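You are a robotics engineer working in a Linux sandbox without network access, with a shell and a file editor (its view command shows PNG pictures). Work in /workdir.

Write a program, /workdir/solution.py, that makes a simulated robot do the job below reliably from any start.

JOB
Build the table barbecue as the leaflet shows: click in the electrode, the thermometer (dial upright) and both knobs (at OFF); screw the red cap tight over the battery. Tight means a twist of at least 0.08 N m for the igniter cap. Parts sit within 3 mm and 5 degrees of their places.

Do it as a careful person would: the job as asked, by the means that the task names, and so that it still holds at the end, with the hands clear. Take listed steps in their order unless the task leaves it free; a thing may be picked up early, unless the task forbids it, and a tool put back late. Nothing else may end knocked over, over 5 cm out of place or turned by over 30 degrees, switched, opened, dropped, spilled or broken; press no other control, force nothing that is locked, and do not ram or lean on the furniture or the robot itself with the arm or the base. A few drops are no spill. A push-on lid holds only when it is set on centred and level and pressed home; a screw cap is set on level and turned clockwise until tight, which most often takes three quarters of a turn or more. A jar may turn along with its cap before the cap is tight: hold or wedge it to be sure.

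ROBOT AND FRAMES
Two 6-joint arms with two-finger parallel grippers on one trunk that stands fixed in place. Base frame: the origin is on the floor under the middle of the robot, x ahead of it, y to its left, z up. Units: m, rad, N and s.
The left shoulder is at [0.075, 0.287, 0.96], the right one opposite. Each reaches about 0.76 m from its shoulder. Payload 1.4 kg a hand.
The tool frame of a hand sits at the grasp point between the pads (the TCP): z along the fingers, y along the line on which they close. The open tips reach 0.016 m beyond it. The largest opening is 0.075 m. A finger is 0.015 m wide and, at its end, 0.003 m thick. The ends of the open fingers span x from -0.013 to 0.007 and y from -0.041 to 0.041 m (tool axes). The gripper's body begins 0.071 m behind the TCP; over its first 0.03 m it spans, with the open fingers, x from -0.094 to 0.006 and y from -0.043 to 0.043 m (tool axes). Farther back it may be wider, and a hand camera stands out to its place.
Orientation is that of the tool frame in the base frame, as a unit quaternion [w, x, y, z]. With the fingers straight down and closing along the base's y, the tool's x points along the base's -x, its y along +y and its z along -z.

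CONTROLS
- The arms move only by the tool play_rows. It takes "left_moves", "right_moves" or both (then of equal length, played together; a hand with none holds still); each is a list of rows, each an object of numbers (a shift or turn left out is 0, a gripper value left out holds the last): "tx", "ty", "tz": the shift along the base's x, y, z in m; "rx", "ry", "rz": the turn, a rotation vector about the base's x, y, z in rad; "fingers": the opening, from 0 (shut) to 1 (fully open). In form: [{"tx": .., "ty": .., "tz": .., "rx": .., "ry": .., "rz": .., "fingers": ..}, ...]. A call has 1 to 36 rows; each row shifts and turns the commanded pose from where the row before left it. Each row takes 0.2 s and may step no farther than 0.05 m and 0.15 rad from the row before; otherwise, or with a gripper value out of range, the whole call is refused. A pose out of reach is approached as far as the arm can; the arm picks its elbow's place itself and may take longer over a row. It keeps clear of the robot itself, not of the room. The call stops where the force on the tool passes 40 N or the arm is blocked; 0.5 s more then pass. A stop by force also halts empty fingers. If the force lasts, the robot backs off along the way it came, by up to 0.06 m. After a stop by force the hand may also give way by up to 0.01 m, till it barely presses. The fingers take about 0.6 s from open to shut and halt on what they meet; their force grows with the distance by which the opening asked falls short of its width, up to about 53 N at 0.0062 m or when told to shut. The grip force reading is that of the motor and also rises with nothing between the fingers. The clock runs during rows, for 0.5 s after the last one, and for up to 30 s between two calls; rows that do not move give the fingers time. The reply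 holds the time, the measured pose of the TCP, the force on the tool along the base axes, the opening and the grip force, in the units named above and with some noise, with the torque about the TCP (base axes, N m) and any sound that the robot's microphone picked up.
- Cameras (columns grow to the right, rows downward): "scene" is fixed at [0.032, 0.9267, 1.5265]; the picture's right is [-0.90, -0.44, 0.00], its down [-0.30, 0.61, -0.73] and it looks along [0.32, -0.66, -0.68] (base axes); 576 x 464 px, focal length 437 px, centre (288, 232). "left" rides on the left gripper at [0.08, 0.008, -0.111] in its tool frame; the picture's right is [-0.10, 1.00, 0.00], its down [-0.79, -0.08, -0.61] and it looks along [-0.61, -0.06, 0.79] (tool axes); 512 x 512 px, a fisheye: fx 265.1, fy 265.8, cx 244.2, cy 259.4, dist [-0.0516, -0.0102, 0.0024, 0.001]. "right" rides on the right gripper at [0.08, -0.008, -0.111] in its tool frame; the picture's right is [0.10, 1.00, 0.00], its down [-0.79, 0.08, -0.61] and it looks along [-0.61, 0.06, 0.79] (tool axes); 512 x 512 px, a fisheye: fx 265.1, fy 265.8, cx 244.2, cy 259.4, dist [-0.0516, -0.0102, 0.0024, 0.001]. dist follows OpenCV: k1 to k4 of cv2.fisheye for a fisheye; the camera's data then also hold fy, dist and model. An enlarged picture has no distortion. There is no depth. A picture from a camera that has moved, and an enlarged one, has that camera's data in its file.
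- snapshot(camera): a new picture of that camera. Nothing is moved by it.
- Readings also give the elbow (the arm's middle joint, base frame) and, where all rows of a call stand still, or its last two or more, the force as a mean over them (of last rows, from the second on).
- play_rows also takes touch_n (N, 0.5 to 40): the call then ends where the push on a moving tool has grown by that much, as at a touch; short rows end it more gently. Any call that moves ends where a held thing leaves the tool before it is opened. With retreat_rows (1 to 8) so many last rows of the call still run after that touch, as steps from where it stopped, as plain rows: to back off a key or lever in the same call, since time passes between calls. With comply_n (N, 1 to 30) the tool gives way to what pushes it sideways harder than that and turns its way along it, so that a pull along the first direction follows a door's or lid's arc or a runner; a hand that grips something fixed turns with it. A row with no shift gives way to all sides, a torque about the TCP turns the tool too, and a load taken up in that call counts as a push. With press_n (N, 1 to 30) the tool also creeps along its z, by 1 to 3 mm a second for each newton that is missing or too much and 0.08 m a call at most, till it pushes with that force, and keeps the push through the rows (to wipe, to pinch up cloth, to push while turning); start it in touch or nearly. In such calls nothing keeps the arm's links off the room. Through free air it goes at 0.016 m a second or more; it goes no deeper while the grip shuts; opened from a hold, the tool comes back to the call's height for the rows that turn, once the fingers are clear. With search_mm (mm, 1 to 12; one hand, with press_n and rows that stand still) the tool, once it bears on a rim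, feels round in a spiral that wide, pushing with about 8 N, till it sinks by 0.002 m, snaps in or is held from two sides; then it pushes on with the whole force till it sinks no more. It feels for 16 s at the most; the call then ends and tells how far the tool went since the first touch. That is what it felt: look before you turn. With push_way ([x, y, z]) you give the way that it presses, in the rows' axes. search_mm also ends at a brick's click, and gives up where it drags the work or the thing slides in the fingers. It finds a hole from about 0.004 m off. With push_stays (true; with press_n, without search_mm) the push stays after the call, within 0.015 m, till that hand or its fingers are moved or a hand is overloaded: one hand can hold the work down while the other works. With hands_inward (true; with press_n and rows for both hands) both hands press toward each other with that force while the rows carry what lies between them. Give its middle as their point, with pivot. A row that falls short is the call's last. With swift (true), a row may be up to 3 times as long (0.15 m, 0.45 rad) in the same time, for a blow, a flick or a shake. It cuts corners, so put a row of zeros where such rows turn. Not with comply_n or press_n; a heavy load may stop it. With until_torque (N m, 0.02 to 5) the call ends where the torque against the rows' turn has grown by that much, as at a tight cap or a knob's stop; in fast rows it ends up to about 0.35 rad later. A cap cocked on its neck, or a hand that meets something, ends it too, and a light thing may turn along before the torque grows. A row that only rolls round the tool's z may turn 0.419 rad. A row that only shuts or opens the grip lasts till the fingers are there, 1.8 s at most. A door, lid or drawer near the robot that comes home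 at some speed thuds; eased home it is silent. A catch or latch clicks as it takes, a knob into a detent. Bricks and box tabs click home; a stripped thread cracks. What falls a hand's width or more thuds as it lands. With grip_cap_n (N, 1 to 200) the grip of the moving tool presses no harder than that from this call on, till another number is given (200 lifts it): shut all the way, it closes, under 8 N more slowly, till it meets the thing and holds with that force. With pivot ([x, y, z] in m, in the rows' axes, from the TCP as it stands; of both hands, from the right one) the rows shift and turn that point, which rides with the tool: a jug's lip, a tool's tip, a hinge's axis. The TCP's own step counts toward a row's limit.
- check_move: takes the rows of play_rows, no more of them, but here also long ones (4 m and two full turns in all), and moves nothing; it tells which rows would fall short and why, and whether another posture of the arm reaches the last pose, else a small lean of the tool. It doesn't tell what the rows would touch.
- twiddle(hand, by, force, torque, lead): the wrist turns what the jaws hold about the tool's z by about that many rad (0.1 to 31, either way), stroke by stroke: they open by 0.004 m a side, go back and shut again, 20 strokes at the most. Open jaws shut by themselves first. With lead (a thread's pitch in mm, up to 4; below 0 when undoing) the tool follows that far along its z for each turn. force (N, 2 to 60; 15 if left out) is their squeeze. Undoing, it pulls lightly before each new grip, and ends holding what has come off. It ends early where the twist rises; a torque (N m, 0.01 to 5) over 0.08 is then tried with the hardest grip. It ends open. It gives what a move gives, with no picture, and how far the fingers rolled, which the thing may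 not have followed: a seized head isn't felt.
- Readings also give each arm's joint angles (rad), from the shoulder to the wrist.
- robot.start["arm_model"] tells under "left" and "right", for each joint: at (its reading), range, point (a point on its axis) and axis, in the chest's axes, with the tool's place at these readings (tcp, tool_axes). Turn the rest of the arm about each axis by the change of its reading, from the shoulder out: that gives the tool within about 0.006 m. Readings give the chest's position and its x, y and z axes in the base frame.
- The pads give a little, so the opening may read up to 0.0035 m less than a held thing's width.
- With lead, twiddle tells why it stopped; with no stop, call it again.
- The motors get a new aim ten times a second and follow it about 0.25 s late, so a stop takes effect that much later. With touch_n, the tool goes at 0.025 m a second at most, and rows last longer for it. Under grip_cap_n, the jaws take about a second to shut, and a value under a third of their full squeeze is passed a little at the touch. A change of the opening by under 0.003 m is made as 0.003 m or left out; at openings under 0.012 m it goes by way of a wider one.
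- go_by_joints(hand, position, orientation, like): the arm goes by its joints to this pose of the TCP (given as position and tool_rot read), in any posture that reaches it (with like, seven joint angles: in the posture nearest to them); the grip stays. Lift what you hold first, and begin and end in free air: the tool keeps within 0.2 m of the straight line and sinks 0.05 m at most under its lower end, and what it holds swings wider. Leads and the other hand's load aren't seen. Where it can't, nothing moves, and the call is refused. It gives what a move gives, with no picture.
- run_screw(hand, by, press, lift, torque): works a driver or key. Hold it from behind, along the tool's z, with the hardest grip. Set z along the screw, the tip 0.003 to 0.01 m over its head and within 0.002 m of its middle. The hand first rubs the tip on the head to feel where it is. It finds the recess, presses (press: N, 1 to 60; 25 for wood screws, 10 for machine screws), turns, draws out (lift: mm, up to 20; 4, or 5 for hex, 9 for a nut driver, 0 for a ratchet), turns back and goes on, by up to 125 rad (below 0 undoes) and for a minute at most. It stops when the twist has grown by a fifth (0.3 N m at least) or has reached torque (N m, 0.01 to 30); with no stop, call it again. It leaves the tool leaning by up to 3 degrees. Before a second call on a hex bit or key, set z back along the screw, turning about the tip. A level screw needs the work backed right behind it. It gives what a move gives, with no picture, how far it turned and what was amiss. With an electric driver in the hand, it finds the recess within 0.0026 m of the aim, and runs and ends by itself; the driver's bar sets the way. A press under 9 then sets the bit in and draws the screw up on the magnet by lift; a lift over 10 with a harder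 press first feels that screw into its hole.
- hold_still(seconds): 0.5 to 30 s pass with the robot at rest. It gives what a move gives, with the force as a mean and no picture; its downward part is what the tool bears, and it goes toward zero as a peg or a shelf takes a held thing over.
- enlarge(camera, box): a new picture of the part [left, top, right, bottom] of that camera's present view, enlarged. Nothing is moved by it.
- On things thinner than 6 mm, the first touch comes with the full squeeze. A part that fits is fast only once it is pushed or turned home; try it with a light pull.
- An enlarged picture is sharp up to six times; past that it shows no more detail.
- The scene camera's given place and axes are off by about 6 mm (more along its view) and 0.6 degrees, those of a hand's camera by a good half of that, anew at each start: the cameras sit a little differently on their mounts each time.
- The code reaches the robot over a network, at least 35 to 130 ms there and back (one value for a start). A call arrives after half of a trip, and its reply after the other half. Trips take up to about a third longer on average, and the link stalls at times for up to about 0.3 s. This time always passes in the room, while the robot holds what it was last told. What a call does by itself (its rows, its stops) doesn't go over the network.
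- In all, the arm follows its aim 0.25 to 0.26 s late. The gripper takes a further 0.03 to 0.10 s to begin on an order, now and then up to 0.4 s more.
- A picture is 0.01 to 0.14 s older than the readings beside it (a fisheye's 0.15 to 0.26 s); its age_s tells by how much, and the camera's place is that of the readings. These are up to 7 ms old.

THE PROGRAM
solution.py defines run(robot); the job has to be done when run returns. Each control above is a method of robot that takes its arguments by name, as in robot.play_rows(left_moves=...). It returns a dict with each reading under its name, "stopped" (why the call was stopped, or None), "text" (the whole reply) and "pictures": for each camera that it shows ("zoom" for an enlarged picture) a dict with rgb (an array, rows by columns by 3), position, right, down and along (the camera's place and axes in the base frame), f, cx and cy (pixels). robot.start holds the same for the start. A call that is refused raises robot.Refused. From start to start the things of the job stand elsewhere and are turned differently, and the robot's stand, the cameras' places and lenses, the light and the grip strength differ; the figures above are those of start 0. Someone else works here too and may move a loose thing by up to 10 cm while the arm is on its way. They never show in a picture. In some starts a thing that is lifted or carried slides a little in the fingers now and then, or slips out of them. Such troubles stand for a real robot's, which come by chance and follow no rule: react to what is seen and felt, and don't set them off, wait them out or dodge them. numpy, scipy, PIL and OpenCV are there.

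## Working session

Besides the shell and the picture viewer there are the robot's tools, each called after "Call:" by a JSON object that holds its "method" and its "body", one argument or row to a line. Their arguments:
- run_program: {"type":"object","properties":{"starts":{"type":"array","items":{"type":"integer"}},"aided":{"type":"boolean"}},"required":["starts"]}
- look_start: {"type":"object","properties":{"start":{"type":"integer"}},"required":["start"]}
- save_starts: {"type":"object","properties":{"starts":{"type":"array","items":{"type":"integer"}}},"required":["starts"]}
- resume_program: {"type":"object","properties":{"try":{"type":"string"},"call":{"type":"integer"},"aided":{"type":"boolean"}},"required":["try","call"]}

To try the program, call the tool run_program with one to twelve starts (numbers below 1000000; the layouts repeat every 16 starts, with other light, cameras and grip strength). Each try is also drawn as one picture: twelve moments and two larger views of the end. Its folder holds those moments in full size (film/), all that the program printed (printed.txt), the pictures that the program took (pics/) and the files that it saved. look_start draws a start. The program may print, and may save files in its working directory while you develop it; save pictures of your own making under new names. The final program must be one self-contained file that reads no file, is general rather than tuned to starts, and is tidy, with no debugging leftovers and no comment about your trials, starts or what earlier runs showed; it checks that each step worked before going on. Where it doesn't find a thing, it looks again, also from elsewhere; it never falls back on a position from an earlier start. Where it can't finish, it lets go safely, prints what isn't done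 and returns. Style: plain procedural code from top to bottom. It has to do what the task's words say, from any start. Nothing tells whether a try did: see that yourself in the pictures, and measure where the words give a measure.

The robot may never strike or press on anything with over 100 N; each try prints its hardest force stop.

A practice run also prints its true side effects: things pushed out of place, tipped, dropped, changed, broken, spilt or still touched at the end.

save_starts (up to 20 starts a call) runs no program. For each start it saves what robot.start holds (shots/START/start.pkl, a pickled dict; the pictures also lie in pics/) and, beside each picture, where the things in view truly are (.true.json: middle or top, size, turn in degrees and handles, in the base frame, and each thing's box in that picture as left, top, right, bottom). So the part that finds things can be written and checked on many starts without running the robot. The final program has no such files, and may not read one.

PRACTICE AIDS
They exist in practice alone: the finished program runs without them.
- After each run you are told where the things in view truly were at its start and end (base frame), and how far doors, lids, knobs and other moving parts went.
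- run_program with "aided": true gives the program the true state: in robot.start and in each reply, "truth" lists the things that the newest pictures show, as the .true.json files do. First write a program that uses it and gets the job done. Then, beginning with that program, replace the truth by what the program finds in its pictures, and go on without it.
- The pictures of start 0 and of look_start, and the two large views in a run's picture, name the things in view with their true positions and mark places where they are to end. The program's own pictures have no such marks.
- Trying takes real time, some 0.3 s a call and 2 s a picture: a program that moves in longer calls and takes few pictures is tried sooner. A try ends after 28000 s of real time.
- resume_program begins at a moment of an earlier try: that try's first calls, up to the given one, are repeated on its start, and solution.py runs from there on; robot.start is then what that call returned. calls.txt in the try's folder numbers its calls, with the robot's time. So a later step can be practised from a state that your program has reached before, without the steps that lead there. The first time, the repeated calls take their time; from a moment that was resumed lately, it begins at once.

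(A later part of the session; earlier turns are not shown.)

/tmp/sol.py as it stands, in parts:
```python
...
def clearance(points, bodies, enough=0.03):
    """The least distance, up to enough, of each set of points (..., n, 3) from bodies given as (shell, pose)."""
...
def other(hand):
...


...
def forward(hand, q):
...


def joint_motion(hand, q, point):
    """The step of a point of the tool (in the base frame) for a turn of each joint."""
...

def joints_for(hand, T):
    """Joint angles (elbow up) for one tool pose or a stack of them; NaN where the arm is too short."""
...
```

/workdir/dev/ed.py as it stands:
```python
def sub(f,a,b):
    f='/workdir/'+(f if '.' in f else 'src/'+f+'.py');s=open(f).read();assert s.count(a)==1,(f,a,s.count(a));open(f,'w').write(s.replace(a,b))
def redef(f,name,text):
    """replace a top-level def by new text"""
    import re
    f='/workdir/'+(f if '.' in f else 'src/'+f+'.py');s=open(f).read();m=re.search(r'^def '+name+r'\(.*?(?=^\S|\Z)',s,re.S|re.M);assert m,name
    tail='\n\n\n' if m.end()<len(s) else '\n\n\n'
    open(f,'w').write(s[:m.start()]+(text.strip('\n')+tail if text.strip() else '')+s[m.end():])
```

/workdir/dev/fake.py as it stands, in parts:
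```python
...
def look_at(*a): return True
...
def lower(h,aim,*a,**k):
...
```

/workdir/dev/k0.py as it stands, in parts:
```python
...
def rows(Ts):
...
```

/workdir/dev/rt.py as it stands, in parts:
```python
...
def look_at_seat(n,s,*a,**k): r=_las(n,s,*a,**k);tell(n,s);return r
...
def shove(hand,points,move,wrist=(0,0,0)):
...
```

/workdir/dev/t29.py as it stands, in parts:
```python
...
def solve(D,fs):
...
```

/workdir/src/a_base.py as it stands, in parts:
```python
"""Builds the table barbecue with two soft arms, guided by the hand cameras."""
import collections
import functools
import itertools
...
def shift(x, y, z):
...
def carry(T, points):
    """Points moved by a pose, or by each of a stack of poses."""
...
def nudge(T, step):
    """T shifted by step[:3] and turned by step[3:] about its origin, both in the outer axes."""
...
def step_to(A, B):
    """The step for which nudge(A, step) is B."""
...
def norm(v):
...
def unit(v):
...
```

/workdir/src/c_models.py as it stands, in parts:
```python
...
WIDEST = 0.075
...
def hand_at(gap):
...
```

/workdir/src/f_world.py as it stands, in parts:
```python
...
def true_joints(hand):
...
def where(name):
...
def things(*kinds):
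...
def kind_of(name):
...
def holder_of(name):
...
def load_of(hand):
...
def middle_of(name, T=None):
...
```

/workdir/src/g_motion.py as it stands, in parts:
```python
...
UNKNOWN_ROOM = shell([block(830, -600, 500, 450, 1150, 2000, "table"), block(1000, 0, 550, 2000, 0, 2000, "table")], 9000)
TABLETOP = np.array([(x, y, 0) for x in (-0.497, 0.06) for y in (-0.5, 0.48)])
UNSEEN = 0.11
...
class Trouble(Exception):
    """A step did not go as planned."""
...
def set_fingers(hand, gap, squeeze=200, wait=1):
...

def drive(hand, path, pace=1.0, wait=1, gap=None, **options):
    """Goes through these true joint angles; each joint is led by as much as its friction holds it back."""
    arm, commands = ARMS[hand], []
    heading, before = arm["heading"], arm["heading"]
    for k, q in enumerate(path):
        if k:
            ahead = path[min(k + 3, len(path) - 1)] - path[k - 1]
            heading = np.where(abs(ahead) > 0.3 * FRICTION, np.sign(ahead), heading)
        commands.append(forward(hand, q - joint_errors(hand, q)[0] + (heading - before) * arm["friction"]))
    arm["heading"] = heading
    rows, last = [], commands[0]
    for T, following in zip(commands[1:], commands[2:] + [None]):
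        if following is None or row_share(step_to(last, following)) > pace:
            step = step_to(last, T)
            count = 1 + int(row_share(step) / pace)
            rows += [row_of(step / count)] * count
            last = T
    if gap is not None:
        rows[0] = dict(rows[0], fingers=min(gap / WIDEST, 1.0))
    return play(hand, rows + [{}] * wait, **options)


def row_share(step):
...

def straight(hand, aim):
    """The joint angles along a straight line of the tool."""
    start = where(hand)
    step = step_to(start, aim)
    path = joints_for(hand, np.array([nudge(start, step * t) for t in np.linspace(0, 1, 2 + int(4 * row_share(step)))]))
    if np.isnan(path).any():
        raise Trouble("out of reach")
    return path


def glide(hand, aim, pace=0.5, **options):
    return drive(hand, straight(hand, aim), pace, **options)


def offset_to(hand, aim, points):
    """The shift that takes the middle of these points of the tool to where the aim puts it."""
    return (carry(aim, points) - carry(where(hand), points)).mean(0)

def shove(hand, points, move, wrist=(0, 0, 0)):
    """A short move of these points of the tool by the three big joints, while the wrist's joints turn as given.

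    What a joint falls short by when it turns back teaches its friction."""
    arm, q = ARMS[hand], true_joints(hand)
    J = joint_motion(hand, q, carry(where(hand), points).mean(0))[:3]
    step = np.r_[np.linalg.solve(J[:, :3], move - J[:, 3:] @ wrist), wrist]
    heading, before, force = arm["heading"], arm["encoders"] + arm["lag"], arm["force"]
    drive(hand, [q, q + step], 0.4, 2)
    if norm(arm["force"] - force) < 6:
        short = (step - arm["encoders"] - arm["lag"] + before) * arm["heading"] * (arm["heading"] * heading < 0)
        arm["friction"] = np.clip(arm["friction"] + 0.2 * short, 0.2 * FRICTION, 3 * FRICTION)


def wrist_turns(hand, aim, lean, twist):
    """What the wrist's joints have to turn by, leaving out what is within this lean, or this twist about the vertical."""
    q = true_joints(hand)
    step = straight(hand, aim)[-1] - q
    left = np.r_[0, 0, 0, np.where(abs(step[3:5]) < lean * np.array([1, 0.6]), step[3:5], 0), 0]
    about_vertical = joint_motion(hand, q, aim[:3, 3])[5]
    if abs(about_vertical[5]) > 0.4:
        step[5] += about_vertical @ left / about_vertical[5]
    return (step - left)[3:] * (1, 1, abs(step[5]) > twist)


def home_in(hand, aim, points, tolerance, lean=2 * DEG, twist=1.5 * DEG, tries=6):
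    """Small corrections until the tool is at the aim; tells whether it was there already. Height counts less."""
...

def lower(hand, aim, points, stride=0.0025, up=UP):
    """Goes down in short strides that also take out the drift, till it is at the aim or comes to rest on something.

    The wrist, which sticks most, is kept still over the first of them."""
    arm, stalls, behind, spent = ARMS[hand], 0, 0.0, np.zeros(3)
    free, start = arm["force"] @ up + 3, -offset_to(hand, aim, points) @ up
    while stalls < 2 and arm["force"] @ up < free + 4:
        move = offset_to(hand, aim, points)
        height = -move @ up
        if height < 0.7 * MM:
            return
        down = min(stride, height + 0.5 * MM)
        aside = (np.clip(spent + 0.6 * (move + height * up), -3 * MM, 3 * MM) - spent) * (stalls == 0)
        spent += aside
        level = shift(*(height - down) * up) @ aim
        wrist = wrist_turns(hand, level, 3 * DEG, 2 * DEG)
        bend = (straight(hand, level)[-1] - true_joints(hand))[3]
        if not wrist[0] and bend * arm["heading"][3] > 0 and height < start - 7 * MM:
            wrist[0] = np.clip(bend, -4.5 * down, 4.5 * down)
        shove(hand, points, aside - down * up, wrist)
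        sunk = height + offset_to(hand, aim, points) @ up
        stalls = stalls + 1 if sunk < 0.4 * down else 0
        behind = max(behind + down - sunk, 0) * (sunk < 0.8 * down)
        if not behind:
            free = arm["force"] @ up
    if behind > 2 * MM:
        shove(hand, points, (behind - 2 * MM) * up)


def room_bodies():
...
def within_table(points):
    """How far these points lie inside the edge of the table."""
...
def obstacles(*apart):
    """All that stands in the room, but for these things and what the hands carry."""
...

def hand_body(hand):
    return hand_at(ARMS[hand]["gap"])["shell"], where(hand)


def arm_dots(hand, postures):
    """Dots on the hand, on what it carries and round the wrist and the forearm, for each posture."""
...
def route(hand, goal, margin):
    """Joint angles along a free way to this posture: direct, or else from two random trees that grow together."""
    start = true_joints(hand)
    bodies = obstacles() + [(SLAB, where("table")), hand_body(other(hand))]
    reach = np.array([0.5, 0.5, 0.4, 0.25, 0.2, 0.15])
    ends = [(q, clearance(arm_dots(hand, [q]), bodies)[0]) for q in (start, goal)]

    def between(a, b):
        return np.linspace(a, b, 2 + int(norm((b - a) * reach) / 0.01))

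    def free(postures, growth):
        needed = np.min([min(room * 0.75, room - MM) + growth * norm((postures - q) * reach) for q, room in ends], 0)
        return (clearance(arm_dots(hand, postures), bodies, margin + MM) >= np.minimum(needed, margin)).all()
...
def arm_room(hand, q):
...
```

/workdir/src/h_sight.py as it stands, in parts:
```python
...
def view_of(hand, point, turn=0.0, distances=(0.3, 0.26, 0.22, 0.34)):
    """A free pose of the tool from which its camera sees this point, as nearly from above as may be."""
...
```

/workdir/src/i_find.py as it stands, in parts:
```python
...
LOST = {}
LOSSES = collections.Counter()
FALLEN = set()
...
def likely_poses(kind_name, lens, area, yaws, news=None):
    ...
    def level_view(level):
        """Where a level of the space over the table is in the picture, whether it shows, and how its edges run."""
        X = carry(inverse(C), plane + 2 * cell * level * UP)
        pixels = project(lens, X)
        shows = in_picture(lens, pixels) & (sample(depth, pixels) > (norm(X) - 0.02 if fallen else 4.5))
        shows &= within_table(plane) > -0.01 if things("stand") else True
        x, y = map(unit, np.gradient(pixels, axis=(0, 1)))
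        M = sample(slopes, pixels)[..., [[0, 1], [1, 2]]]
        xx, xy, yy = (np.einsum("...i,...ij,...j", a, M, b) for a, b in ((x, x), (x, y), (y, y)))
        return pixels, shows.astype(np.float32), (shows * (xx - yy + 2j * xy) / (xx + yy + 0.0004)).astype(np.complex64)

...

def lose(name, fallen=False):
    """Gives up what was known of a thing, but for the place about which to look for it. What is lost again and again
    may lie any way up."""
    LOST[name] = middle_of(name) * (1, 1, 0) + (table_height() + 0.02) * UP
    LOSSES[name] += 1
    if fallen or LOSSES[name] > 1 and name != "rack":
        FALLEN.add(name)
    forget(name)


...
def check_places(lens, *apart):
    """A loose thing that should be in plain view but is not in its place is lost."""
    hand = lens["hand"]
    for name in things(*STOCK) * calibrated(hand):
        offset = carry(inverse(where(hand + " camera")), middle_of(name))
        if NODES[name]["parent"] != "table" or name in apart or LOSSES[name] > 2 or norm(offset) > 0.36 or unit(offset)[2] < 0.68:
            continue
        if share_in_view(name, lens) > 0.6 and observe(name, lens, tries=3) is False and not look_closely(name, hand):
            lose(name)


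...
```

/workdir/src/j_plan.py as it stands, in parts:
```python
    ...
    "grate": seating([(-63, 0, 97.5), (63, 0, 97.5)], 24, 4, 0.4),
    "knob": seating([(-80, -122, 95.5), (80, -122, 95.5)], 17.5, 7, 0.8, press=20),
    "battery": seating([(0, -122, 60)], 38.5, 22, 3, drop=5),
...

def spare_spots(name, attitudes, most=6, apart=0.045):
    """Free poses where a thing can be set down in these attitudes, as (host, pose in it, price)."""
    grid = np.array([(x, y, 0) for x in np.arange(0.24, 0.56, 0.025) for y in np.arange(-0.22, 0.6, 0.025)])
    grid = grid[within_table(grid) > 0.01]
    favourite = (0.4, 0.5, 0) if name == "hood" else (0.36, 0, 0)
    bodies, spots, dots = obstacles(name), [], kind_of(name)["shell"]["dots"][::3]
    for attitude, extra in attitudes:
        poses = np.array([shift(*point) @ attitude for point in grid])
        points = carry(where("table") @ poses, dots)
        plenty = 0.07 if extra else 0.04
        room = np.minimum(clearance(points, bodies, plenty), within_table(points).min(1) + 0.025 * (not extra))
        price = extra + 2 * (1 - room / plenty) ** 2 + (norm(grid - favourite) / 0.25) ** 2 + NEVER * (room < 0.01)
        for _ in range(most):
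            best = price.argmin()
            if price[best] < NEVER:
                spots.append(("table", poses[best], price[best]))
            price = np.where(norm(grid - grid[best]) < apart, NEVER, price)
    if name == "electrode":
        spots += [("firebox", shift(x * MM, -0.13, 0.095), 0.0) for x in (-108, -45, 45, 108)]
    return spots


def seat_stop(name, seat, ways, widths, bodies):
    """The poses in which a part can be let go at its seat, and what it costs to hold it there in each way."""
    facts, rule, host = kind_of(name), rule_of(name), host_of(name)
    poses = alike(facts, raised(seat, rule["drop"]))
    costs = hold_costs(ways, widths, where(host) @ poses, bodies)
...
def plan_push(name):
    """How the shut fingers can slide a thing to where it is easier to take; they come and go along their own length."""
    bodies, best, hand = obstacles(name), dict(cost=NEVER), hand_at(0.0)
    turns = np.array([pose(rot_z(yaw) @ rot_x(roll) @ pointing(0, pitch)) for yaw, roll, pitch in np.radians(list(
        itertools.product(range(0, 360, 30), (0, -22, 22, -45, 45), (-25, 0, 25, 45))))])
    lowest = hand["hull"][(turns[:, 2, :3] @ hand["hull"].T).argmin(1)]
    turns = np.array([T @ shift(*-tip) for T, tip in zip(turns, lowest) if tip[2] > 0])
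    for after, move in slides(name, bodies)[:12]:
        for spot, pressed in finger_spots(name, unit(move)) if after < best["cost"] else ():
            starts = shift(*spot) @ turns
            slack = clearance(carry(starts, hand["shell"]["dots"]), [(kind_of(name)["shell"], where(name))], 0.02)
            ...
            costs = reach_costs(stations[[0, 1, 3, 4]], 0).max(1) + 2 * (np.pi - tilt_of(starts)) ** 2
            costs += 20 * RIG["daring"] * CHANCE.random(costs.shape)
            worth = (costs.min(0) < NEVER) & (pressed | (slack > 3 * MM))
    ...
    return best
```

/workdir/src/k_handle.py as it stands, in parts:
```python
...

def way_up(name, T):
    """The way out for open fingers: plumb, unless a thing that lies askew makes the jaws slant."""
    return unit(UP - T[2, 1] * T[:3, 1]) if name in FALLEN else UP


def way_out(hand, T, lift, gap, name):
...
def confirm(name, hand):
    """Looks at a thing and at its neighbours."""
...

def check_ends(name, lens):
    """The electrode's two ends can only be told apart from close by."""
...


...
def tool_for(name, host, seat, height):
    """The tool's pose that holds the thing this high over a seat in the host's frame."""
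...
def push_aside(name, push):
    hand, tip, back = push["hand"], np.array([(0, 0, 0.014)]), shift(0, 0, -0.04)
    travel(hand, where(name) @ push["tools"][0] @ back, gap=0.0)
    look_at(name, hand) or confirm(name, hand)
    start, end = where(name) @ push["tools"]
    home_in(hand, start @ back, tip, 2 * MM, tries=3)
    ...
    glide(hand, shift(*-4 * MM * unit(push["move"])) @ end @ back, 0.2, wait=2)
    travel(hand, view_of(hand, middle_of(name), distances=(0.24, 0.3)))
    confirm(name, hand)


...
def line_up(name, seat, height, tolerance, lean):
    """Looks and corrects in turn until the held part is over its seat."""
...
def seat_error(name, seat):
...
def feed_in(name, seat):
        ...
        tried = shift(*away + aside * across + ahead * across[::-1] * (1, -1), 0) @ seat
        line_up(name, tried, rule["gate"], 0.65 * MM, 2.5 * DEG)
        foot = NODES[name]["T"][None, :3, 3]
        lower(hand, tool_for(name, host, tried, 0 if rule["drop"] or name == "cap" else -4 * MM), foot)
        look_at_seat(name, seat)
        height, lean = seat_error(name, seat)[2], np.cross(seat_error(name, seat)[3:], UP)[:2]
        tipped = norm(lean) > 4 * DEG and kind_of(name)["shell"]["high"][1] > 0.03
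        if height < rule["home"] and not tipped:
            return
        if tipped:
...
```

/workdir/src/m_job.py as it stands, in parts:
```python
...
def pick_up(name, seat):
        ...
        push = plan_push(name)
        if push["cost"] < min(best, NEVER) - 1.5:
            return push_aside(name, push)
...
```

```bash
cd /workdir; cp -r src bak/src_050; cat src/e_arm.py; sed -n 1,200p dev/fake.py; sed -n 150,175p dev/rt.py
```

```text
# ---------------------------------------------------------------- the arms

HANDS = ("left", "right")
FRICTION = np.array([0.11, 0.27, 0.08, 0.5, 0.42, 0.45]) * DEG
ARMS = {hand: dict(errors=np.zeros(18), heading=np.zeros(6), flank=np.zeros(6), lag=np.zeros(6), friction=FRICTION)
        for hand in HANDS}
ZEROS, SAG, SLOP, FOOT = slice(0, 6), slice(6, 9), slice(9, 15), slice(15, 18)
SIDE = {"left": -1.0, "right": 1.0}
JOINT_LOW = np.array([-2.583, -1.536, 0.035, -1.536, 0.035, -2.059])
JOINT_HIGH = np.array([3.019, 2.059, 3.054, 1.536, 3.107, 2.059])
SHOULDER, UPPER_ARM, FOREARM, WRIST = 0.02, 0.264, np.array([-0.06, 0, 0.245]), 0.074
WRIST_TO_TCP = np.array([0.044, 0, 0.1663])
FOREARM_OUTLINE = [(-112, 35), (-112, 18), (-75, -8), (-40, -35), (0, -40), (-25, 90), (-30, 180), (-22, 245), (-60, 282),
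                   (-102, 262), (-104, 215), (-92, 175), (-92, 110), (-100, 60), (-112, 35)]
FOREARM_DOTS = MM * np.array([(x, y, z) for a, b in itertools.pairwise(np.array(FOREARM_OUTLINE))
                              for x, z in np.linspace(a, b, 1 + int(norm(a - b) / 22), False) for y in (-35, 0, 35)])


def other(hand):
    return HANDS[hand == "left"]


def arm_base(hand):
    return np.array([0.06, -0.3 * SIDE[hand], 0.96]) + ARMS[hand]["errors"][FOOT]


def arm_chain(hand, q):
    """A point on each joint's axis, the axes and the tool's pose."""
    s = SIDE[hand]
    R1 = rot_z(s * q[0])
    R4 = R1 @ rot_y(q[1] + q[2] + q[3])
    R5 = R4 @ rot_x(s * q[4])
    R = R5 @ rot_y(q[5]) @ [[1, 0, 0], [0, 0, s], [0, -s, 0]]
    points = np.cumsum([arm_base(hand), R1[:, 0] * SHOULDER, (R1 @ rot_y(q[1]))[:, 2] * UPPER_ARM,
                        R1 @ rot_y(q[1] + q[2]) @ FOREARM, R4[:, 2] * WRIST, np.zeros(3)], 0)
    axes = np.array([s * UP, R1[:, 1], R1[:, 1], R1[:, 1], s * R4[:, 0], R5[:, 1]])
    return points, axes, pose(R, points[5] + R @ WRIST_TO_TCP)


def forward(hand, q):
    return arm_chain(hand, q)[2]


def joint_motion(hand, q, point):
    """The step of a point of the tool (in the base frame) for a turn of each joint."""
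    points, axes, _ = arm_chain(hand, q)
    return np.vstack([np.cross(axes, point - points).T, axes.T])


def joints_for(hand, T):
    """Joint angles (elbow up) for one tool pose or a stack of them; NaN where the arm is too short."""
    s = SIDE[hand]
    R = T[..., :3, :3]
    w = T[..., :3, 3] - R @ WRIST_TO_TCP - arm_base(hand)
    swing = np.arctan2(w[..., 1], w[..., 0])
    c, n = np.cos(swing)[..., None], np.sin(swing)[..., None]
    outward, sideways = c * R[..., 0, :] + n * R[..., 1, :], c * R[..., 1, :] - n * R[..., 0, :]
    q5 = np.arccos(np.clip(s * sideways[..., 2], -1, 1))
    q6 = np.arctan2(s * sideways[..., 0], sideways[..., 1])
    pitch = np.arctan2(outward[..., 2], R[..., 2, 2]) % (2 * np.pi)
    r = np.hypot(w[..., 0], w[..., 1]) - SHOULDER - WRIST * np.sin(pitch)
    u = w[..., 2] - WRIST * np.cos(pitch)
    fore = norm(FOREARM)
    cosine = (r * r + u * u - UPPER_ARM ** 2 - fore ** 2) / (2 * UPPER_ARM * fore)
    bend = np.arccos(np.where(abs(cosine) < 1, cosine, np.nan))
    q2 = np.arctan2(r, u) - np.arctan2(fore * np.sin(bend), UPPER_ARM + fore * np.cos(bend))
    q3 = bend + np.arctan2(-FOREARM[0], FOREARM[2])
    return np.stack([s * swing, q2, q3, pitch - q2 - q3, q5, q6], -1)


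def forearm_points(hand, q):
    """Dots on the forearm and on the beak of its elbow, for one posture or a stack of them."""
    x, y, z = FOREARM_DOTS.T
    upper, fore, swing = q[..., 1:2], q[..., 1:2] + q[..., 2:3], SIDE[hand] * q[..., :1]
    out = SHOULDER + UPPER_ARM * np.sin(upper) + x * np.cos(fore) + z * np.sin(fore)
    up = UPPER_ARM * np.cos(upper) + z * np.cos(fore) - x * np.sin(fore)
    return arm_base(hand) + np.stack([out * np.cos(swing) - y * np.sin(swing), out * np.sin(swing) + y * np.cos(swing), up], -1)


def joint_room(q):
    """How far (rad) a posture is from the nearest joint stop and from a straight elbow."""
    room = np.minimum(np.minimum(q - JOINT_LOW, JOINT_HIGH - q).min(-1), (q[..., 2] - 0.5) / 2)
    return np.where(np.isnan(room), -1, room)


# kinematic stand-in for the robot: checks plans and routes offline
import os,sys;os.environ['OPENBLAS_NUM_THREADS']='1'
os.makedirs('/tmp/fake'+sys.argv[1],exist_ok=True)
exec(open('/workdir/dev/rt.py').read())
class Fake:
    Refused=Exception
    def __init__(s,st): s.start=st;s.t=0;s.T={h:pose(Rotation.from_quat(st[h+'_tool_rot'],scalar_first=True).as_matrix(),st[h+'_position']) for h in HANDS};s.g={h:.075 for h in HANDS};s.low=(1,'')
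    def play_rows(s,left_moves=(),right_moves=(),**o):
        stop=None
        for h,rows in zip(HANDS,(left_moves,right_moves)):
            for r in rows:
                st=np.array([r.get(k,0) for k in('tx','ty','tz','rx','ry','rz')]);assert norm(st[:3])<=.05 and norm(st[3:])<=.15
                s.T[h]=nudge(s.T[h],st);s.t+=.2
                if 'fingers' in r: s.g[h]=r['fingers']*.075 or DEV['width']
                if joint_room(joints_for(h,s.T[h]))<0: print('LIMIT',h,np.round(joint_room(joints_for(h,s.T[h]))*1000),[f.name for f in traceback.extract_stack() if 'src' in f.filename][-6:-2])
        rep=dict(stopped=stop,time_s=s.t,heard='snap' if 'press_n' in o else None)
        for h in HANDS:
            rep.update({h+'_position':s.T[h][:3,3],h+'_tool_rot':Rotation.from_matrix(s.T[h][:3,:3]).as_quat(scalar_first=True),h+'_joint angles':np.insert(joints_for(h,s.T[h]),2,0),h+'_finger_gap':s.g[h],h+'_force':[0,0,0],h+'_wrist_torque':[0,0,0],h+'_gripper_force':0})
        return rep
FRICTION[:]=1e-9;BACKLASH[:]=0
def picture(h,around=None): return dict(hand=h)
def observe(*a,**k): return True
def save(t): pass
def tell(*a): pass
_take=take
def take(n,p): DEV['width']=p['width'];DEV['w']+=p['hand'][0];return _take(n,p)
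def fake_start(s):
    os.chdir('/tmp/fake'+sys.argv[1]);open('log.txt','w');st=pickle.load(open(f'/workdir/shots/{s}/start.pkl','rb'));RIG['robot']=Proxy(Fake(st));NODES.clear();BELIEF['cov']=np.zeros((0,0));begin_belief(st);enter_truth(all_truth(s),s)
def look_about(h): return {}
def scan(h): pass
def take_bearings(l): return True
def share_in_view(*a): return 1
def find_marks(n,h): return True
def screw_tight(n,s): pass
_grasp3=grasp
def grasp(n,p): DEV['width']=p['width'];DEV['w']+='.';return _grasp3(n,p)
def look_at(*a): return True
def seat_miss(*a): return 0
_lower=lower
def lower(h,aim,*a,**k):
    n=load_of(h)
    if n and DEV.get('floor') is not None: aim=raised(aim,max(0,DEV['floor']-(aim@NODES[n]['T'])[2,3]))
    _lower(h,aim,*a,**k)
_sd=set_down
def set_down(n,h,s): DEV['floor']=(where(h)@s)[2,3];_sd(n,h,s)
_pi=feed_in
def feed_in(n,r): DEV['floor']=(where(host_of(n))@r)[2,3];_pi(n,r)
def check_ends(*a): pass
def check_places(*a): pass
_pa=push_aside
def push_aside(n,p): DEV['width']=.001;DEV['w']+='P';return _pa(n,p)
_fp=fit_part
def fit_part(n,s):
    DEV['w']+=' '+n[:3]+':';t=time.time();_fp(n,s)
    if time.time()-t>20: DEV['w']+=f'({time.time()-t:.0f}s)'
if __name__=='__main__':
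    describe_kinds();only=[a for a in sys.argv[1:] if not a.isdigit()]
    for s in [int(a) for a in sys.argv[1:] if a.isdigit()]:
        fake_start(s);DEV['w']='';t=time.time()
        for k in KINDS.values():
            if 'shunned' in k: k['shunned']*=0
        for k in SEATS:
            for n,seat in zip(things(k),SEATS[k]['seats']):
                if only and k not in only and list(SEATS).index(k)<max(map(list(SEATS).index,only)): set_node(n,host_of(n),seat,SEATED,seat=seat)
                elif only and k not in only: NODES[n]['seat']=seat
        _assemble();clear_hands()
        print(s,DEV['w'],[k for k,_ in open_seats()],f"robot {DEV['t']:.0f}s real {time.time()-t:.0f}",flush=True)
def mid_of(k,T): return carry(T,(KINDS[k]['shell']['low']+KINDS[k]['shell']['high'])/2)
def truth_error(k,T):
    TT=[(truth_kind(t),raised(truth_pose(t),.74)) for t in list(DEV['truth'])+all_truth(layout())]
    if things('firebox') and k!='firebox': T=next(A for a,A in TT if a=='firebox')@inverse(where('firebox'))@T
    c=[A for a,A in TT if a==k]
    if not c: return np.nan,np.nan
    A=min(c,key=lambda A:norm(mid_of(k,A)-mid_of(k,T)));lie=abs(A[2,2])<.9
    return norm(mid_of(k,A)-mid_of(k,T))/MM,(np.arccos(np.clip(A[:3,2]@T[:3,2],-1,1)) if KINDS[k]['turns']==ROUND else min(norm(step_to(T,B)[3:]) for B in alike(KINDS[k],A)))/DEG
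def REPORT(name,lens,r):
    k=name.split()[0]
    try: e,a=truth_error(k,r['T'])
    except Exception: e=a=np.nan
    log('cand',name,lens.get('n'),'Z' if 'box' in lens else 'W',f"m {r['merit']:.2f} s {r['score']:.2f} c {r['colour']:.2f} b {r['bare']:.2f} v {r['shown']:.2f} err {e:.0f} {a:.0f}")
    DEV.setdefault('cands',[]).append(dict(name=name,n=lens.get('n'),zoom='box' in lens,e=e,a=a,**{k:r[k] for k in('merit','score','colour','bare','shown','T','guess')}))
_scan=scan
def scan(h):
    _scan(h);log('stand now',(where('stand')[:2,3]-ROOM[layout()]-np.array([.0124,.0064]))/MM,'missing',len(missing()))

_choose=choose_part;SKIP=[]
def odd_truth():
    for t in DEV['truth']:
        k=truth_kind(t)
        if k in SEATS:
            T=truth_pose(t)
            if not any(truth_kind(u)==k and norm(truth_pose(u)[:3,3]-T[:3,3])<.004 for u in all_truth(layout())) and not any(NODES[n]['seat'] is not None and norm(middle_of(n)[:2]-T[:2,3])<.03 for n in things(k)): log('TRUE',k,T[:3,3]/MM,'tilt %.0f'%(tilt_of(T)/DEG))
def choose_part(k,s):
```

```bash
cd /workdir; ls runs | tail -6; grep -n "FEED_IN knob\|TAKE knob\|MAKE_FAST knob\|TROUBLE" runs/050_start66/log.txt | head -30; sed -n 175,200p dev/rt.py; cat dev/t60.py
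```

```text
049_start62
049_start63
050_start64
050_start65
050_start66
050_start67
391: 202   338   TROUBLE travel it slipped out
392: 202   338  TROUBLE feed_in it slipped out
775: 458   711   TROUBLE travel it slipped out
776: 458   711  TROUBLE feed_in it slipped out
973: 554   956  TROUBLE set_down it is not where it was
1140: 656  1127  TROUBLE set_down it is not where it was
1452: 858  1389  TROUBLE feed_in out of reach
1486: 872  1421   TROUBLE set_down it slipped out
1487: 872  1421  TROUBLE recover it slipped out
1952:1168  1889 TAKE knob 1 left cost 0.0
1976:1185  1917 FEED_IN knob 1 roll 0
2012:1210  1947 MAKE_FAST knob 1
2020:1216  1958 TAKE knob 2 right cost 0.8
2048:1234  1983 FEED_IN knob 2 roll 0
2175:1317  2077 MAKE_FAST knob 2
def choose_part(k,s):
    try: return _choose(k,s)
    except Trouble:
        save('notfound');SKIP.append((k,s));raise
_open=open_seats
def open_seats(): return [(k,s) for k,s in _open() if not any(k==a and s is b for a,b in SKIP)]
_survey=survey
def survey(rounds,wanted): _survey(rounds if rounds[0]==0 else rounds[:DEV.get('rounds',1)],wanted)
_scan2=scan
def scan(h):
    _scan2(h)
    if LOST: odd_truth()

_grasp=grasp;DICE=np.random.default_rng(int(time.time()))
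def grasp(name,plan):
    r=_grasp(name,plan)
    if r and NODES[name]['origin']!=None and not started_now(name) and DICE.random()<DEV.get('p',{}).get(NODES[name]['kind'],DEV.get('p',{}).get('all',0)) and DEV.get('drops',0)<DEV.get('most',99):
        DEV['drop']=(plan['hand'],DEV['t']+DICE.uniform(1.8,8));DEV['drops']=DEV.get('drops',0)+1
    return r
def started_now(name): return name in STARTED and middle_of(name)[2]>table_height()+.08
_recover=recover
def recover(k,attempt):
    try: _recover(k,attempt)
    finally:
        if attempt>=DEV.get('patience',5):
            log('SKIPPED',k);SKIP.append(open_seats()[0])
import pickle,sys,numpy as np
np.set_printoptions(precision=1,suppress=True,linewidth=170)
rec=pickle.load(open(f'/workdir/runs/{sys.argv[1]}/rec.pkl','rb'));h=sys.argv[4]
for c,n,k,r in rec:
    if int(sys.argv[2])<=c<=int(sys.argv[3]) and n=='play_rows':
        rows=k.get(h+'_moves',[]);s=np.array([[x.get(a,0) for a in('tx','ty','tz','rx','ry','rz')] for x in rows]).sum(0) if rows else np.zeros(6)
        print(c,len(rows),s[:3]*1000,s[3:]*57.3,'pos',np.array(r[h+'_position'])*1000,'q',np.delete(r[h+'_joint angles'],2)*57.3,r['stopped'],[ (a,str(b)[:100]) for a,b in r.items() if not a.startswith(('left','right','chest','text','time','stopped','hardest','stops')) and b])
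```

```bash
cd /workdir; sed -n 2048,2110p runs/050_start66/log.txt | cut -c1-150; python dev/t60.py 050_start66 1238 1256 right | cut -c1-170
```

```text
1234  1983 FEED_IN knob 2 roll 0
1234  1983  TRAVEL right [414. 167. 918.] tilt 40
1237  1991  see firebox 1237 W True 0.69 509 3.1 -2.2 1.5 |-0.1 -0.2 -0.3
1237  1991  see knob 2 1237 W True 0.56 215 0.0 0.1 -0.0 |0.0 -0.1 -0.1
1237  1991  SEAT knob 2 believed -5.5 -0.5 59.1 |0.2 0.0 -0.4  true [-5.6 -0.8 56.5] tilt 0 yaw 0
1239  1994  see firebox 1239 W True 0.69 444 0.9 1.4 2.7 |0.3 -0.2 -0.0
1240  1994  see knob 2 1240 Z True 0.53 231 -0.1 -0.1 0.1 |-0.0 -0.0 0.1
1240  1994  SEAT knob 2 believed 1.5 -1.7 25.9 |0.2 -0.4 -0.3  true [ 1.4 -0.9 23.5] tilt 0 yaw 0
1241  1996    > [1.6 1.5 3.9] did [2.6 1.  4.5] at [ 1.  -0.7  0.4] F [ 0.5  0.4 -1.8] 
1241  1996  home_in 1 calls [-1.7 -1.6 -4.1] -> [ 1.  -0.7  0.4] rot [ 0.2 -0.4 -0.3]
1242  1996  see firebox 1242 W True 0.69 458 0.2 -0.9 -0.5 |-0.1 0.1 -0.1
1242  1996  see knob 2 1242 W True 0.59 225 -0.4 -0.3 0.1 |0.0 -0.1 -0.0
1242  1996  SEAT knob 2 believed 0.3 0.4 30.8 |0.5 0.3 -0.3  true [-0.5  1.1 28.5] tilt 0 yaw 0
1242  1996  home_in 0 calls [ 0.4 -0.3  0.8] -> [ 0.4 -0.3  0.8] rot [ 0.3 -0.5 -0.3]
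1244  1998  see firebox 1244 W True 0.68 428 0.2 0.3 0.6 |0.1 -0.0 -0.0
1245  1998  see knob 2 1245 Z True 0.56 231 -0.0 -0.0 0.0 |0.0 -0.0 0.1
1245  1998  SEAT knob 2 believed 1.2 -0.5 20.8 |0.1 0.3 0.3  true [ 0.4  0.1 18.5] tilt 0 yaw 0
1246  2000    > [ 0.4  1.1 -3. ] did [ 2.5  2.3 -2. ] at [2.  1.1 1.2] F [-2.7 -3.7  0. ] 
1247  2001    > [-1.7 -0.9 -1. ] did [-0.7  1.2  0.6] at [1.4 2.3 1.9] F [ 0.1  0.6 -0.5] 
1248  2002    > [-1.2 -2.1 -1.6] did [-3.2 -4.1 -3.5] at [-1.8 -1.8 -1.6] F [ 1.9  3.3 -0.5] 
1248  2002  home_in 3 calls [-0.5 -1.2  3.3] -> [-1.8 -1.8 -1.6] rot [-0.1  0.2  0.4]
1249  2002  see firebox 1249 W True 0.67 414 -0.2 1.3 1.4 |0.2 -0.0 0.1
1249  2002  see knob 2 1249 W True 0.52 217 1.9 1.1 -0.1 |3.8 -6.0 0.1
1249  2002  SEAT knob 2 believed 1.5 0.2 14.7 |5.9 3.4 0.4  true [ 2.4 -1.  12.5] tilt 0 yaw 0
1250  2005    > [-0.2  1.4  2.5] w [20.9 -2.2  1.1] did [-4.8 -8.1  7.1] at [-4.5 -9.6  4.3] F [-0.4 -0.4  0.6] 
1251  2006    > [ 4.3  9.1 -4.1] w [ 2.7  0.  -0. ] did [  1.1   2.4 -11.2] at [-3.4 -7.2 -6.9] F [-0.5 -0.9 -0.5] 
1252  2008    > [3.3 6.9 6.6] w [-3.4  0.  -0. ] did [ 7.4 11.8 17. ] at [ 3.9  4.6 10.1] F [-0.8 -1.8 -0.1] 
1252  2008  home_in 3 calls [ 0.2 -1.5 -2.8] -> [ 3.9  4.6 10.1] rot [ 1.6 -1.5 -0.1]
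1253  2008  see firebox 1253 W True 0.68 451 -0.1 0.6 0.9 |0.0 -0.0 0.1
1253  2008  see knob 2 1253 W True 0.56 220 0.2 0.1 -0.1 |-0.0 0.1 0.0
1253  2008  SEAT knob 2 believed -4.3 4.3 26.7 |1.4 1.5 -0.2  true [-2.5  2.1 24.5] tilt 5 yaw 0
1254  2009    > [-4.  -4.1 -8.7] did [-3.2 -3.2 -7.7] at [1.  1.1 1.5] F [-0.9 -2.1 -0.3] 
1255  2011    > [-0.8 -0.9 -1.2] w [ 2.3  0.  -0. ] did [-0.7  0.5 -1.3] at [0.2 1.6 0.2] F [ 0.4  0.2 -0.2] 
1256  2012    > [-0.2 -1.2 -0.1] did [ 0.1  0.3 -2. ] at [ 0.3  1.9 -1.8] F [ 1.   1.4 -0.1] 
1256  2012  home_in 3 calls [4.2 4.4 9.2] -> [ 0.3  1.9 -1.8] rot [ 0.2 -0.4 -0. ]
1257  2012  see firebox 1257 W True 0.67 417 -0.0 1.6 2.1 |0.2 -0.1 0.1
1257  2012  see knob 2 1257 W True 0.56 219 0.1 0.0 -0.0 |-0.0 0.0 0.0
1257  2012  SEAT knob 2 believed -0.9 0.5 14.0 |0.3 -0.1 -0.1  true [ 0.4 -0.9 10.5] tilt 7 yaw 0
1258  2014    > [-0.4 -0.8  3.2] did [0.2 0.8 3.6] at [0.7 1.6 0.1] F [ 1.6  2.1 -0.7] 
1259  2015    > [-0.5 -1.3 -0.1] did [ 0.1 -0.9 -0.5] at [ 0.8  0.8 -0.4] F [ 1.7  1.8 -0.8] 
1260  2016    > [-0.6 -0.6  0.3] did [-2.6 -1.7  2.4] at [-1.9 -0.9  2. ] F [ 0.5  1.2 -0.3] 
1260  2016  home_in 3 calls [ 0.5  0.9 -3.5] -> [-1.9 -0.9  2. ] rot [-0.6  0.2 -0.1]
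1261  2017    > [ 1.1  0.6 -2.5] w [-3.4  0.  -0. ] did [ 5.4  7.2 14.7] at [ 3.5  6.3 38.2] F [-1.6 -1.3 10.7] 
1262  2018    > [ 0.   0.  15.2] did [-4.3 -5.  -2.7] at [-0.8  1.3 35.5] F [ 1.6  2.5 -0.3] 
1262  2018  lower 2 calls [-1.9 -0.9 23.5] -> [-0.8  1.3 35.5] rot [ 0.9 -0.7 -0.1]
1263  2018  see firebox 1263 W True 0.66 451 0.8 2.9 4.3 |0.4 -0.2 0.1
1264  2018  see knob 2 1264 Z True 0.53 230 -1.7 -1.0 0.3 |-3.4 5.8 -0.0
1264  2018  SEAT knob 2 believed 1.3 -2.9 28.6 |-5.3 -2.9 -0.2  true [ 1.4 -2.9 24.5] tilt 6 yaw 0
1265  2020  > [0. 0. 3.] did [-1.2 -1.   2.2] F [ 2.5  4.4 -0.2] 
1266  2020  see firebox 1266 W True 0.68 450 -0.2 0.0 0.1 |-0.0 0.0 0.0
1267  2020  see knob 2 1267 Z True 0.54 230 -0.1 -0.0 0.0 |-0.1 0.1 0.1
1267  2020  SEAT knob 2 believed 2.3 -4.0 30.7 |-5.4 -2.9 -0.2  true [ 2.4 -4.  26.5] tilt 6 yaw 0
1268  2023    > [  3.8   2.3 -12.5] w [-18.4   2.2  -1. ] did [ -7.1 -14.4 -10.5] at [-11.1 -16.9   2.7] F [-2.4 -2.4  5. ] 
1269  2024    > [10.6 16.1 -2.5] w [-2.4  0.   0. ] did [13.2 16.4 -1. ] at [ 2.1 -0.5  1.6] F [-2.7 -4.5  0.1] 
1270  2025    > [-1.8  0.4 -1.4] did [-1.9  2.  -1.8] at [ 0.2  1.5 -0.2] F [0.4 1.2 0.7] 
1270  2025  home_in 3 calls [-4.  -2.5 13.1] -> [ 0.2  1.5 -0.2] rot [-0.1 -0.5  0.2]
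1271  2025  see firebox 1271 W True 0.66 418 1.1 -0.0 1.5 |0.1 -0.1 -0.1
1271  2025  see knob 2 1271 W True 0.54 224 -0.1 -0.1 0.0 |0.1 -0.1 -0.0
1271  2025  SEAT knob 2 believed -1.5 -0.7 16.2 |0.5 -0.1 0.3  true [-2.5  0.1 14.5] tilt 0 yaw 1
1272  2027    > [ 0.6 -1.2  1. ] did [ 1.1 -1.2 -1. ] at [ 0.3  0.2 -2.3] F [-0.8 -1.3 -0.3] 
1273  2028    > [-0.3 -0.2  1.9] did [0.4 1.2 2.3] at [0.8 1.4 0. ] F [-1.6 -1.7 -1.1] 
1274  2030    > [-0.6 -1.1 -0. ] did [ 0.1 -0.3 -0.8] at [ 0.8  1.2 -0.8] F [-1.4 -1.9 -1.2] 
1274  2030  home_in 3 calls [-0.7  1.5 -1.3] -> [ 0.8  1.2 -0.8] rot [ 0.  -0.5  0.1]
1238 7 [  0.2  -5.  -25.6] [0.1 0.4 1.4] pos [420.5 161.6 885.7] q [ 56.2  53.4  53.7  37.7 108.4  13.2] None []
1241 3 [2.  2.2 5.4] [ 0.7 -0.5 -0. ] pos [422.5 163.4 890.8] q [ 56.1  53.3  53.1  37.7 108.2  13.1] None []
1243 5 [ -1.   -0.9 -19.3] [-0.9  0.9  0.3] pos [421.9 162.2 878.9] q [ 55.9  53.5  55.2  35.8 107.4  12.8] None []
1246 3 [ 1.   1.9 -1.5] [ 0.1 -0.1  0. ] pos [424.  165.2 876.9] q [ 55.9  54.6  53.8  35.9 107.4  12.8] None []
1247 3 [-2.1  0.4  4.6] [ 0.2 -0.2  0.2] pos [423.1 166.2 878. ] q [ 56.   54.4  53.9  35.9 107.5  12.8] None []
1248 3 [-1.1 -2.  -1.6] [-0.3  0.2 -0. ] pos [420.4 161.7 874.4] q [ 56.   53.8  55.5  35.7 107.4  12.7] None []
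1250 5 [-6.1 -9.6 -1.1] [-5.5  7.3 -1.4] pos [417.2 155.  880.7] q [ 55.2  63.3  33.2  56.1 105.4  14. ] None []
1251 3 [ 3.   8.7 -4.4] [ 0.5 -0.3  0.2] pos [417.9 159.1 870.5] q [ 55.4  70.3  21.2  62.3 105.4  14. ] None []
1252 4 [ 5.   9.6 13.7] [ 3.  -2.1  0.1] pos [423.5 170.2 887.3] q [ 55.5  66.1  27.   56.2 105.3  14. ] None []
1254 3 [-3.5 -3.8 -8.3] [-1.3  0.9  0.1] pos [420.6 167.4 879.8] q [ 55.6  65.9  28.9  55.8 105.3  14. ] None []
1255 3 [-1.1 -1.5 -2.1] [-0.8  0.6  0. ] pos [420.1 167.3 877.1] q [ 55.6  67.9  25.3  58.1 105.3  14. ] None []
1256 3 [ 0.7 -1.7  0.8] [-0.1  0.1 -0.1] pos [421.  167.1 876.1] q [ 55.5  67.2  26.8  57.  105.3  14. ] None []
```

```bash
cd /workdir; cat > /tmp/e1.py <<'EOF'
exec(open('/workdir/dev/ed.py').read())
# 1 table edge
sub('g_motion','for x in (-0.497, 0.06) for y in (-0.5, 0.48)','for x in (-0.488, 0.06) for y in (-0.5, 0.485)')
sub('i_find','within_table(plane) > -0.01','within_table(plane) > -0.02')
redef('j_plan','spare_spots','''
def spare_spots(name, attitudes, most=6, apart=0.045):
    """Free poses where a thing can be set down in these attitudes, as (host, pose in it, price). The ends of a long
    thing may overhang the table's edge; places where something has gone astray are shunned."""
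    grid = np.array([(x, y, 0) for x in np.arange(0.24, 0.56, 0.025) for y in np.arange(-0.22, 0.6, 0.025)])
    grid = grid[within_table(grid) > 0.01]
    prices = (norm(grid - ((0.4, 0.5, 0) if name == "hood" else (0.36, 0, 0))) / 0.25) ** 2
    for thing, point in LOSSES:
        prices += 2 * (norm((grid - point)[:, :2]) < (0.05 if thing in things() else 0.14))
    bodies, spots, dots = obstacles(name), [], kind_of(name)["shell"]["dots"][::3]
    footprint = dots * np.where(np.ptp(dots, axis=0) > 0.08, 0.7, 1)
    for attitude, extra in attitudes:
        poses = np.array([shift(*point) @ attitude for point in grid])
        plenty, weight = (0.07, 5) if extra else (0.04, 2)
        edge = within_table(carry(where("table") @ poses, dots if extra else footprint)).min(1)
        room = np.minimum(clearance(carry(where("table") @ poses, dots), bodies, plenty), edge if extra else 2 * edge - 0.01)
        price = prices + extra + weight * (1 - room / plenty) ** 2 + NEVER * (room < 0.01)
        for _ in range(most):
            best = price.argmin()
            if price[best] < NEVER:
                spots.append(("table", poses[best], price[best]))
            price = np.where(norm(grid - grid[best]) < apart, NEVER, price)
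    if name == "electrode":
        spots += [("firebox", shift(x * MM, -0.13, 0.095), 0.0) for x in (-108, -45, 45, 108)]
    return spots
''')
sub('i_find','LOSSES = collections.Counter()','LOSSES = []')
sub('a_base','import collections\n','')
sub('i_find','''    LOSSES[name] += 1
    if fallen or LOSSES[name] > 1 and name != "rack":''','''    LOSSES.append((name, LOST[name]))
    if fallen or times_lost(name) > 1 and name != "rack":''')
sub('i_find','def lose(name, fallen=False):','''def times_lost(name):
    return sum(thing == name for thing, _ in LOSSES)


def lose(name, fallen=False):''')
sub('i_find','''        if NODES[name]["parent"] != "table" or name in apart or LOSSES[name] > 2 or norm(offset) > 0.36 or unit(offset)[2] < 0.68:
            continue
        if share''','''        if NODES[name]["parent"] != "table" or name in apart or times_lost(name) > 2:
            continue
        if norm(offset) > 0.36 or unit(offset)[2] < 0.68:
            continue
        if share''')
# 2 push
sub('k_handle','''    travel(hand, where(name) @ push["tools"][0] @ back, gap=0.0)
    look_at(name, hand) or confirm(name, hand)
''','''    kind_of(name)["pushes"] += 1
    look_over(name, hand)
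    if LOST:
        return
    travel(hand, where(name) @ push["tools"][0] @ back, gap=0.0)
    look_at(name, hand)
''')
sub('k_handle','''    travel(hand, view_of(hand, middle_of(name), distances=(0.24, 0.3)))
    confirm(name, hand)
''','''    look_over(name, hand)
''')
sub('k_handle','def check_ends(name, lens):','''def look_over(name, hand):
    travel(hand, view_of(hand, middle_of(name), distances=(0.24, 0.3)))
    confirm(name, hand)


def check_ends(name, lens):''')
sub('j_plan','costs += 20 * RIG["daring"] * CHANCE.random(costs.shape)','costs += (20 * RIG["daring"] + 6 * pushes) * CHANCE.random(costs.shape)')
sub('j_plan','''    bodies, best, hand = obstacles(name), dict(cost=NEVER), hand_at(0.0)
''','''    bodies, best, hand, pushes = obstacles(name), dict(cost=NEVER), hand_at(0.0), kind_of(name)["pushes"]
''')
sub('m_job','if push["cost"] < min(best, NEVER) - 1.5:','if push["cost"] < min(best - 2 * kind_of(name)["pushes"], NEVER) - 1.5:')
# 3 travel
sub('g_motion','def drive(hand, path, pace=1.0, wait=1, gap=None, **options):','def drive(hand, path, pace=1.0, wait=1, **options):')
sub('g_motion','''    if gap is not None:
        rows[0] = dict(rows[0], fingers=min(gap / WIDEST, 1.0))
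''','')
sub('g_motion','''def hand_body(hand):
    return hand_at(ARMS[hand]["gap"])["shell"], where(hand)
''','''def surroundings(hand):
    """All that an arm has to keep clear of when it travels."""
    return obstacles() + [(SLAB, where("table")), (hand_at(ARMS[other(hand)]["gap"])["shell"], where(other(hand)))]
''')
sub('g_motion','''    start = true_joints(hand)
    bodies = obstacles() + [(SLAB, where("table")), hand_body(other(hand))]
''','''    start, bodies = true_joints(hand), surroundings(hand)
''')
redef('g_motion','travel','''
def follow(hand, leg, wait):
    """Goes along one leg of a route, and tells whether the arm was stopped. Through tight places it feels its way
    bit by bit, and takes out the drift before each bit."""
    tight, k = clearance(arm_dots(hand, leg), surroundings(hand), 0.02) < 0.011, 1
    while k < len(leg):
        count = np.argmax(np.r_[tight[k:] != tight[k], True])
        if tight[k]:
            count, pace, options = min(count, 4), 0.2, dict(wait=2, touch_n=15)
            home_in(hand, forward(hand, leg[k - 1]), np.zeros((1, 3)), 2 * MM, tries=2)
        else:
            pace, options = 0.6 if load_of(hand) else 0.9, dict(wait=wait if k + count == len(leg) else 2)
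        if drive(hand, np.vstack([true_joints(hand), leg[k:k + count]]), pace, **options):
            return True
        k += count
    return False


def travel(hand, aim, alone=True, gap=None):
    """Takes the tool to a pose in free air; the other arm first gets out of the way. A heavy load makes the arm sag."""
    if alone and norm(where(other(hand))[:3, 3] - PARKED[other(hand)][:3, 3]) > 0.04:
        travel(other(hand), PARKED[other(hand)], False)
    goal, load = joints_for(hand, aim), load_of(hand)
    if arm_room(hand, goal) < 0:
        raise Trouble("out of reach")
    if gap is not None:
        set_fingers(hand, gap, wait=0)
    legs = route(hand, goal, 0.035 if load and (load == "hood" or NODES[load]["astray"]) else 0.02)
    if any(follow(hand, leg, 3 if leg is legs[-1] else 1) for leg in legs):
        raise Trouble("the arm met something on its way")
    if row_share(step_to(where(hand), aim)) > (0.9 if load == "hood" else 0.6):
        raise Trouble("the arm fell short")
''')
# 4 drift
sub('g_motion','''def lower(hand, aim, points, stride=0.0025, up=UP):
    """Goes down in short strides that also take out the drift, till it is at the aim or comes to rest on something.

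    The wrist, which sticks most, is kept still over the first of them."""''','''def lower(hand, aim, points, stride=0.0025, up=UP, leeway=1.0):
    """Goes down in short strides that also take out the drift, till it is at the aim or comes to rest on something.

    The wrist, which sticks most, is kept still over the first of them; if they drift beyond the leeway, it gives up."""''')
sub('g_motion','''        if height < 0.7 * MM:
            return
''','''        if height < 0.7 * MM:
            return True
        if height > start - 8 * MM and norm(move + height * up) > leeway:
            return False
''')
sub('g_motion','''        shove(hand, points, (behind - 2 * MM) * up)
''','''        shove(hand, points, (behind - 2 * MM) * up)
    return True
''')
sub('k_handle','''        line_up(name, tried, rule["gate"], 0.65 * MM, 2.5 * DEG)
        foot = NODES[name]["T"][None, :3, 3]
        lower(hand, tool_for(name, host, tried, 0 if rule["drop"] or name == "cap" else -4 * MM), foot)
        look_at_seat(name, seat)
''','''        for leeway in (2.5 * MM, 3 * MM, 1.0):
            line_up(name, tried, rule["gate"], 0.65 * MM, 2.5 * DEG)
            foot = NODES[name]["T"][None, :3, 3]
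            if lower(hand, tool_for(name, host, tried, 0 if rule["drop"] or name == "cap" else -4 * MM), foot, leeway=leeway):
                break
        look_at_seat(name, seat)
''')
sub('k_handle','''        if height < rule["home"] and not tipped:
''','''        if height < rule["home"] and not tipped and norm(seat_error(name, seat)[:2]) < 5.5 * MM:
''')
# 5 way up
redef('k_handle','way_up','''
def way_up(name, T):
    """The way out for open fingers: plumb, unless the jaws slant."""
    return unit(UP - T[2, 1] * T[:3, 1]) if name in FALLEN or abs(T[2, 1]) > 0.3 and not holder_of(name) else UP
''')
# 6 shove exact, wrist within room
sub('g_motion','''    arm, q = ARMS[hand], true_joints(hand)
    J = joint_motion(hand, q, carry(where(hand), points).mean(0))[:3]
    step = np.r_[np.linalg.solve(J[:, :3], move - J[:, 3:] @ wrist), wrist]
''','''    arm, q, step = ARMS[hand], true_joints(hand), np.r_[0.0, 0, 0, wrist]
    goal = carry(forward(hand, q), points).mean(0) + move
    for _ in range(4):
        point = carry(forward(hand, q + step), points).mean(0)
        step[:3] += np.linalg.solve(joint_motion(hand, q + step, point)[:3, :3], goal - point)
    if norm(point - goal) > MM or arm_room(hand, q + step) < -0.12:
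        raise Trouble("out of reach")
''')
redef('g_motion','straight','''
def straight(hand, aim):
    """The joint angles along a straight line of the tool; NaN where it is out of reach."""
    start = where(hand)
    step = step_to(start, aim)
    return joints_for(hand, np.array([nudge(start, step * t) for t in np.linspace(0, 1, 2 + int(4 * row_share(step)))]))
''')
redef('g_motion','glide','''
def glide(hand, aim, pace=0.5, **options):
    path = straight(hand, aim)
    if np.isnan(path).any():
        raise Trouble("out of reach")
    return drive(hand, path, pace, **options)
''')
sub('g_motion','''    """What the wrist's joints have to turn by, leaving out what is within this lean, or this twist about the vertical."""
    q = true_joints(hand)
    step = straight(hand, aim)[-1] - q
''','''    """What the wrist's joints have to turn by, as far as the arm has room for it, leaving out what is within this
    lean, or this twist about the vertical."""
    q, path = true_joints(hand), straight(hand, aim)
    fine = arm_room(hand, path) > min(arm_room(hand, q) - 0.015, 0.02)
    step = path[max(np.argmin(np.r_[fine, False]) - 1, 0)] - q
''')
sub('j_plan','95.5)], 17.5, 7','95.5)], 18.5, 7')
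EOF
python /tmp/e1.py; grep -n "shunned" src/c_models.py; grep -n "straight(\|hand_body\|collections" src/*.py dev/rt.py dev/fake*.py; cat dev/t66.py; ls runs/050_start64/ov | grep fallen
```

```text
193:                shunned=np.zeros((2, len(costs))))
src/g_motion.py:75:def straight(hand, aim):
src/g_motion.py:83:    path = straight(hand, aim)
src/g_motion.py:115:    q, path = true_joints(hand), straight(hand, aim)
src/g_motion.py:153:        bend = (straight(hand, level)[-1] - true_joints(hand))[3]
import sys
exec(open('/workdir/dev/rt.py').read())
describe_kinds()
for f in sys.argv[1:]:
    n,views,pool,st,truth=pickle.load(open(f,'rb'))
    for k,v in pickle.loads(st).items(): globals()[k].update(v)
    k=n.split()[0];t=time.time()
    R=[weigh_fallen(n,r['T'],sorted(views,key=lambda v:v is not views[o])) for r,o in pool];best=max(R,key=lambda r:r['rank']);t1=time.time()-t
    S=[weigh_fallen(n,T,views,True) for T in resting_like(n,best['T'])]
    sh=lambda r:f"{r['rank']:.2f}/{r['merit']:.2f}@{tilt_of(r['T'])/DEG:.0f}"
    print(f[-40:],n,'free',sh(best),'rest',*map(sh,S),f'{t1:.0f} {time.time()-t-t1:.0f}s','true',[(t['centre'],t.get('tilt')) for t in truth if truth_kind(t)==k and norm(np.array(t['centre'])-middle_of(n,best['T']))<.03])
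fallen1345.pkl
fallen1345.png
fallen518.pkl
fallen518.png
fallen970.pkl
fallen970.png
fallen984.pkl
fallen984.png
```

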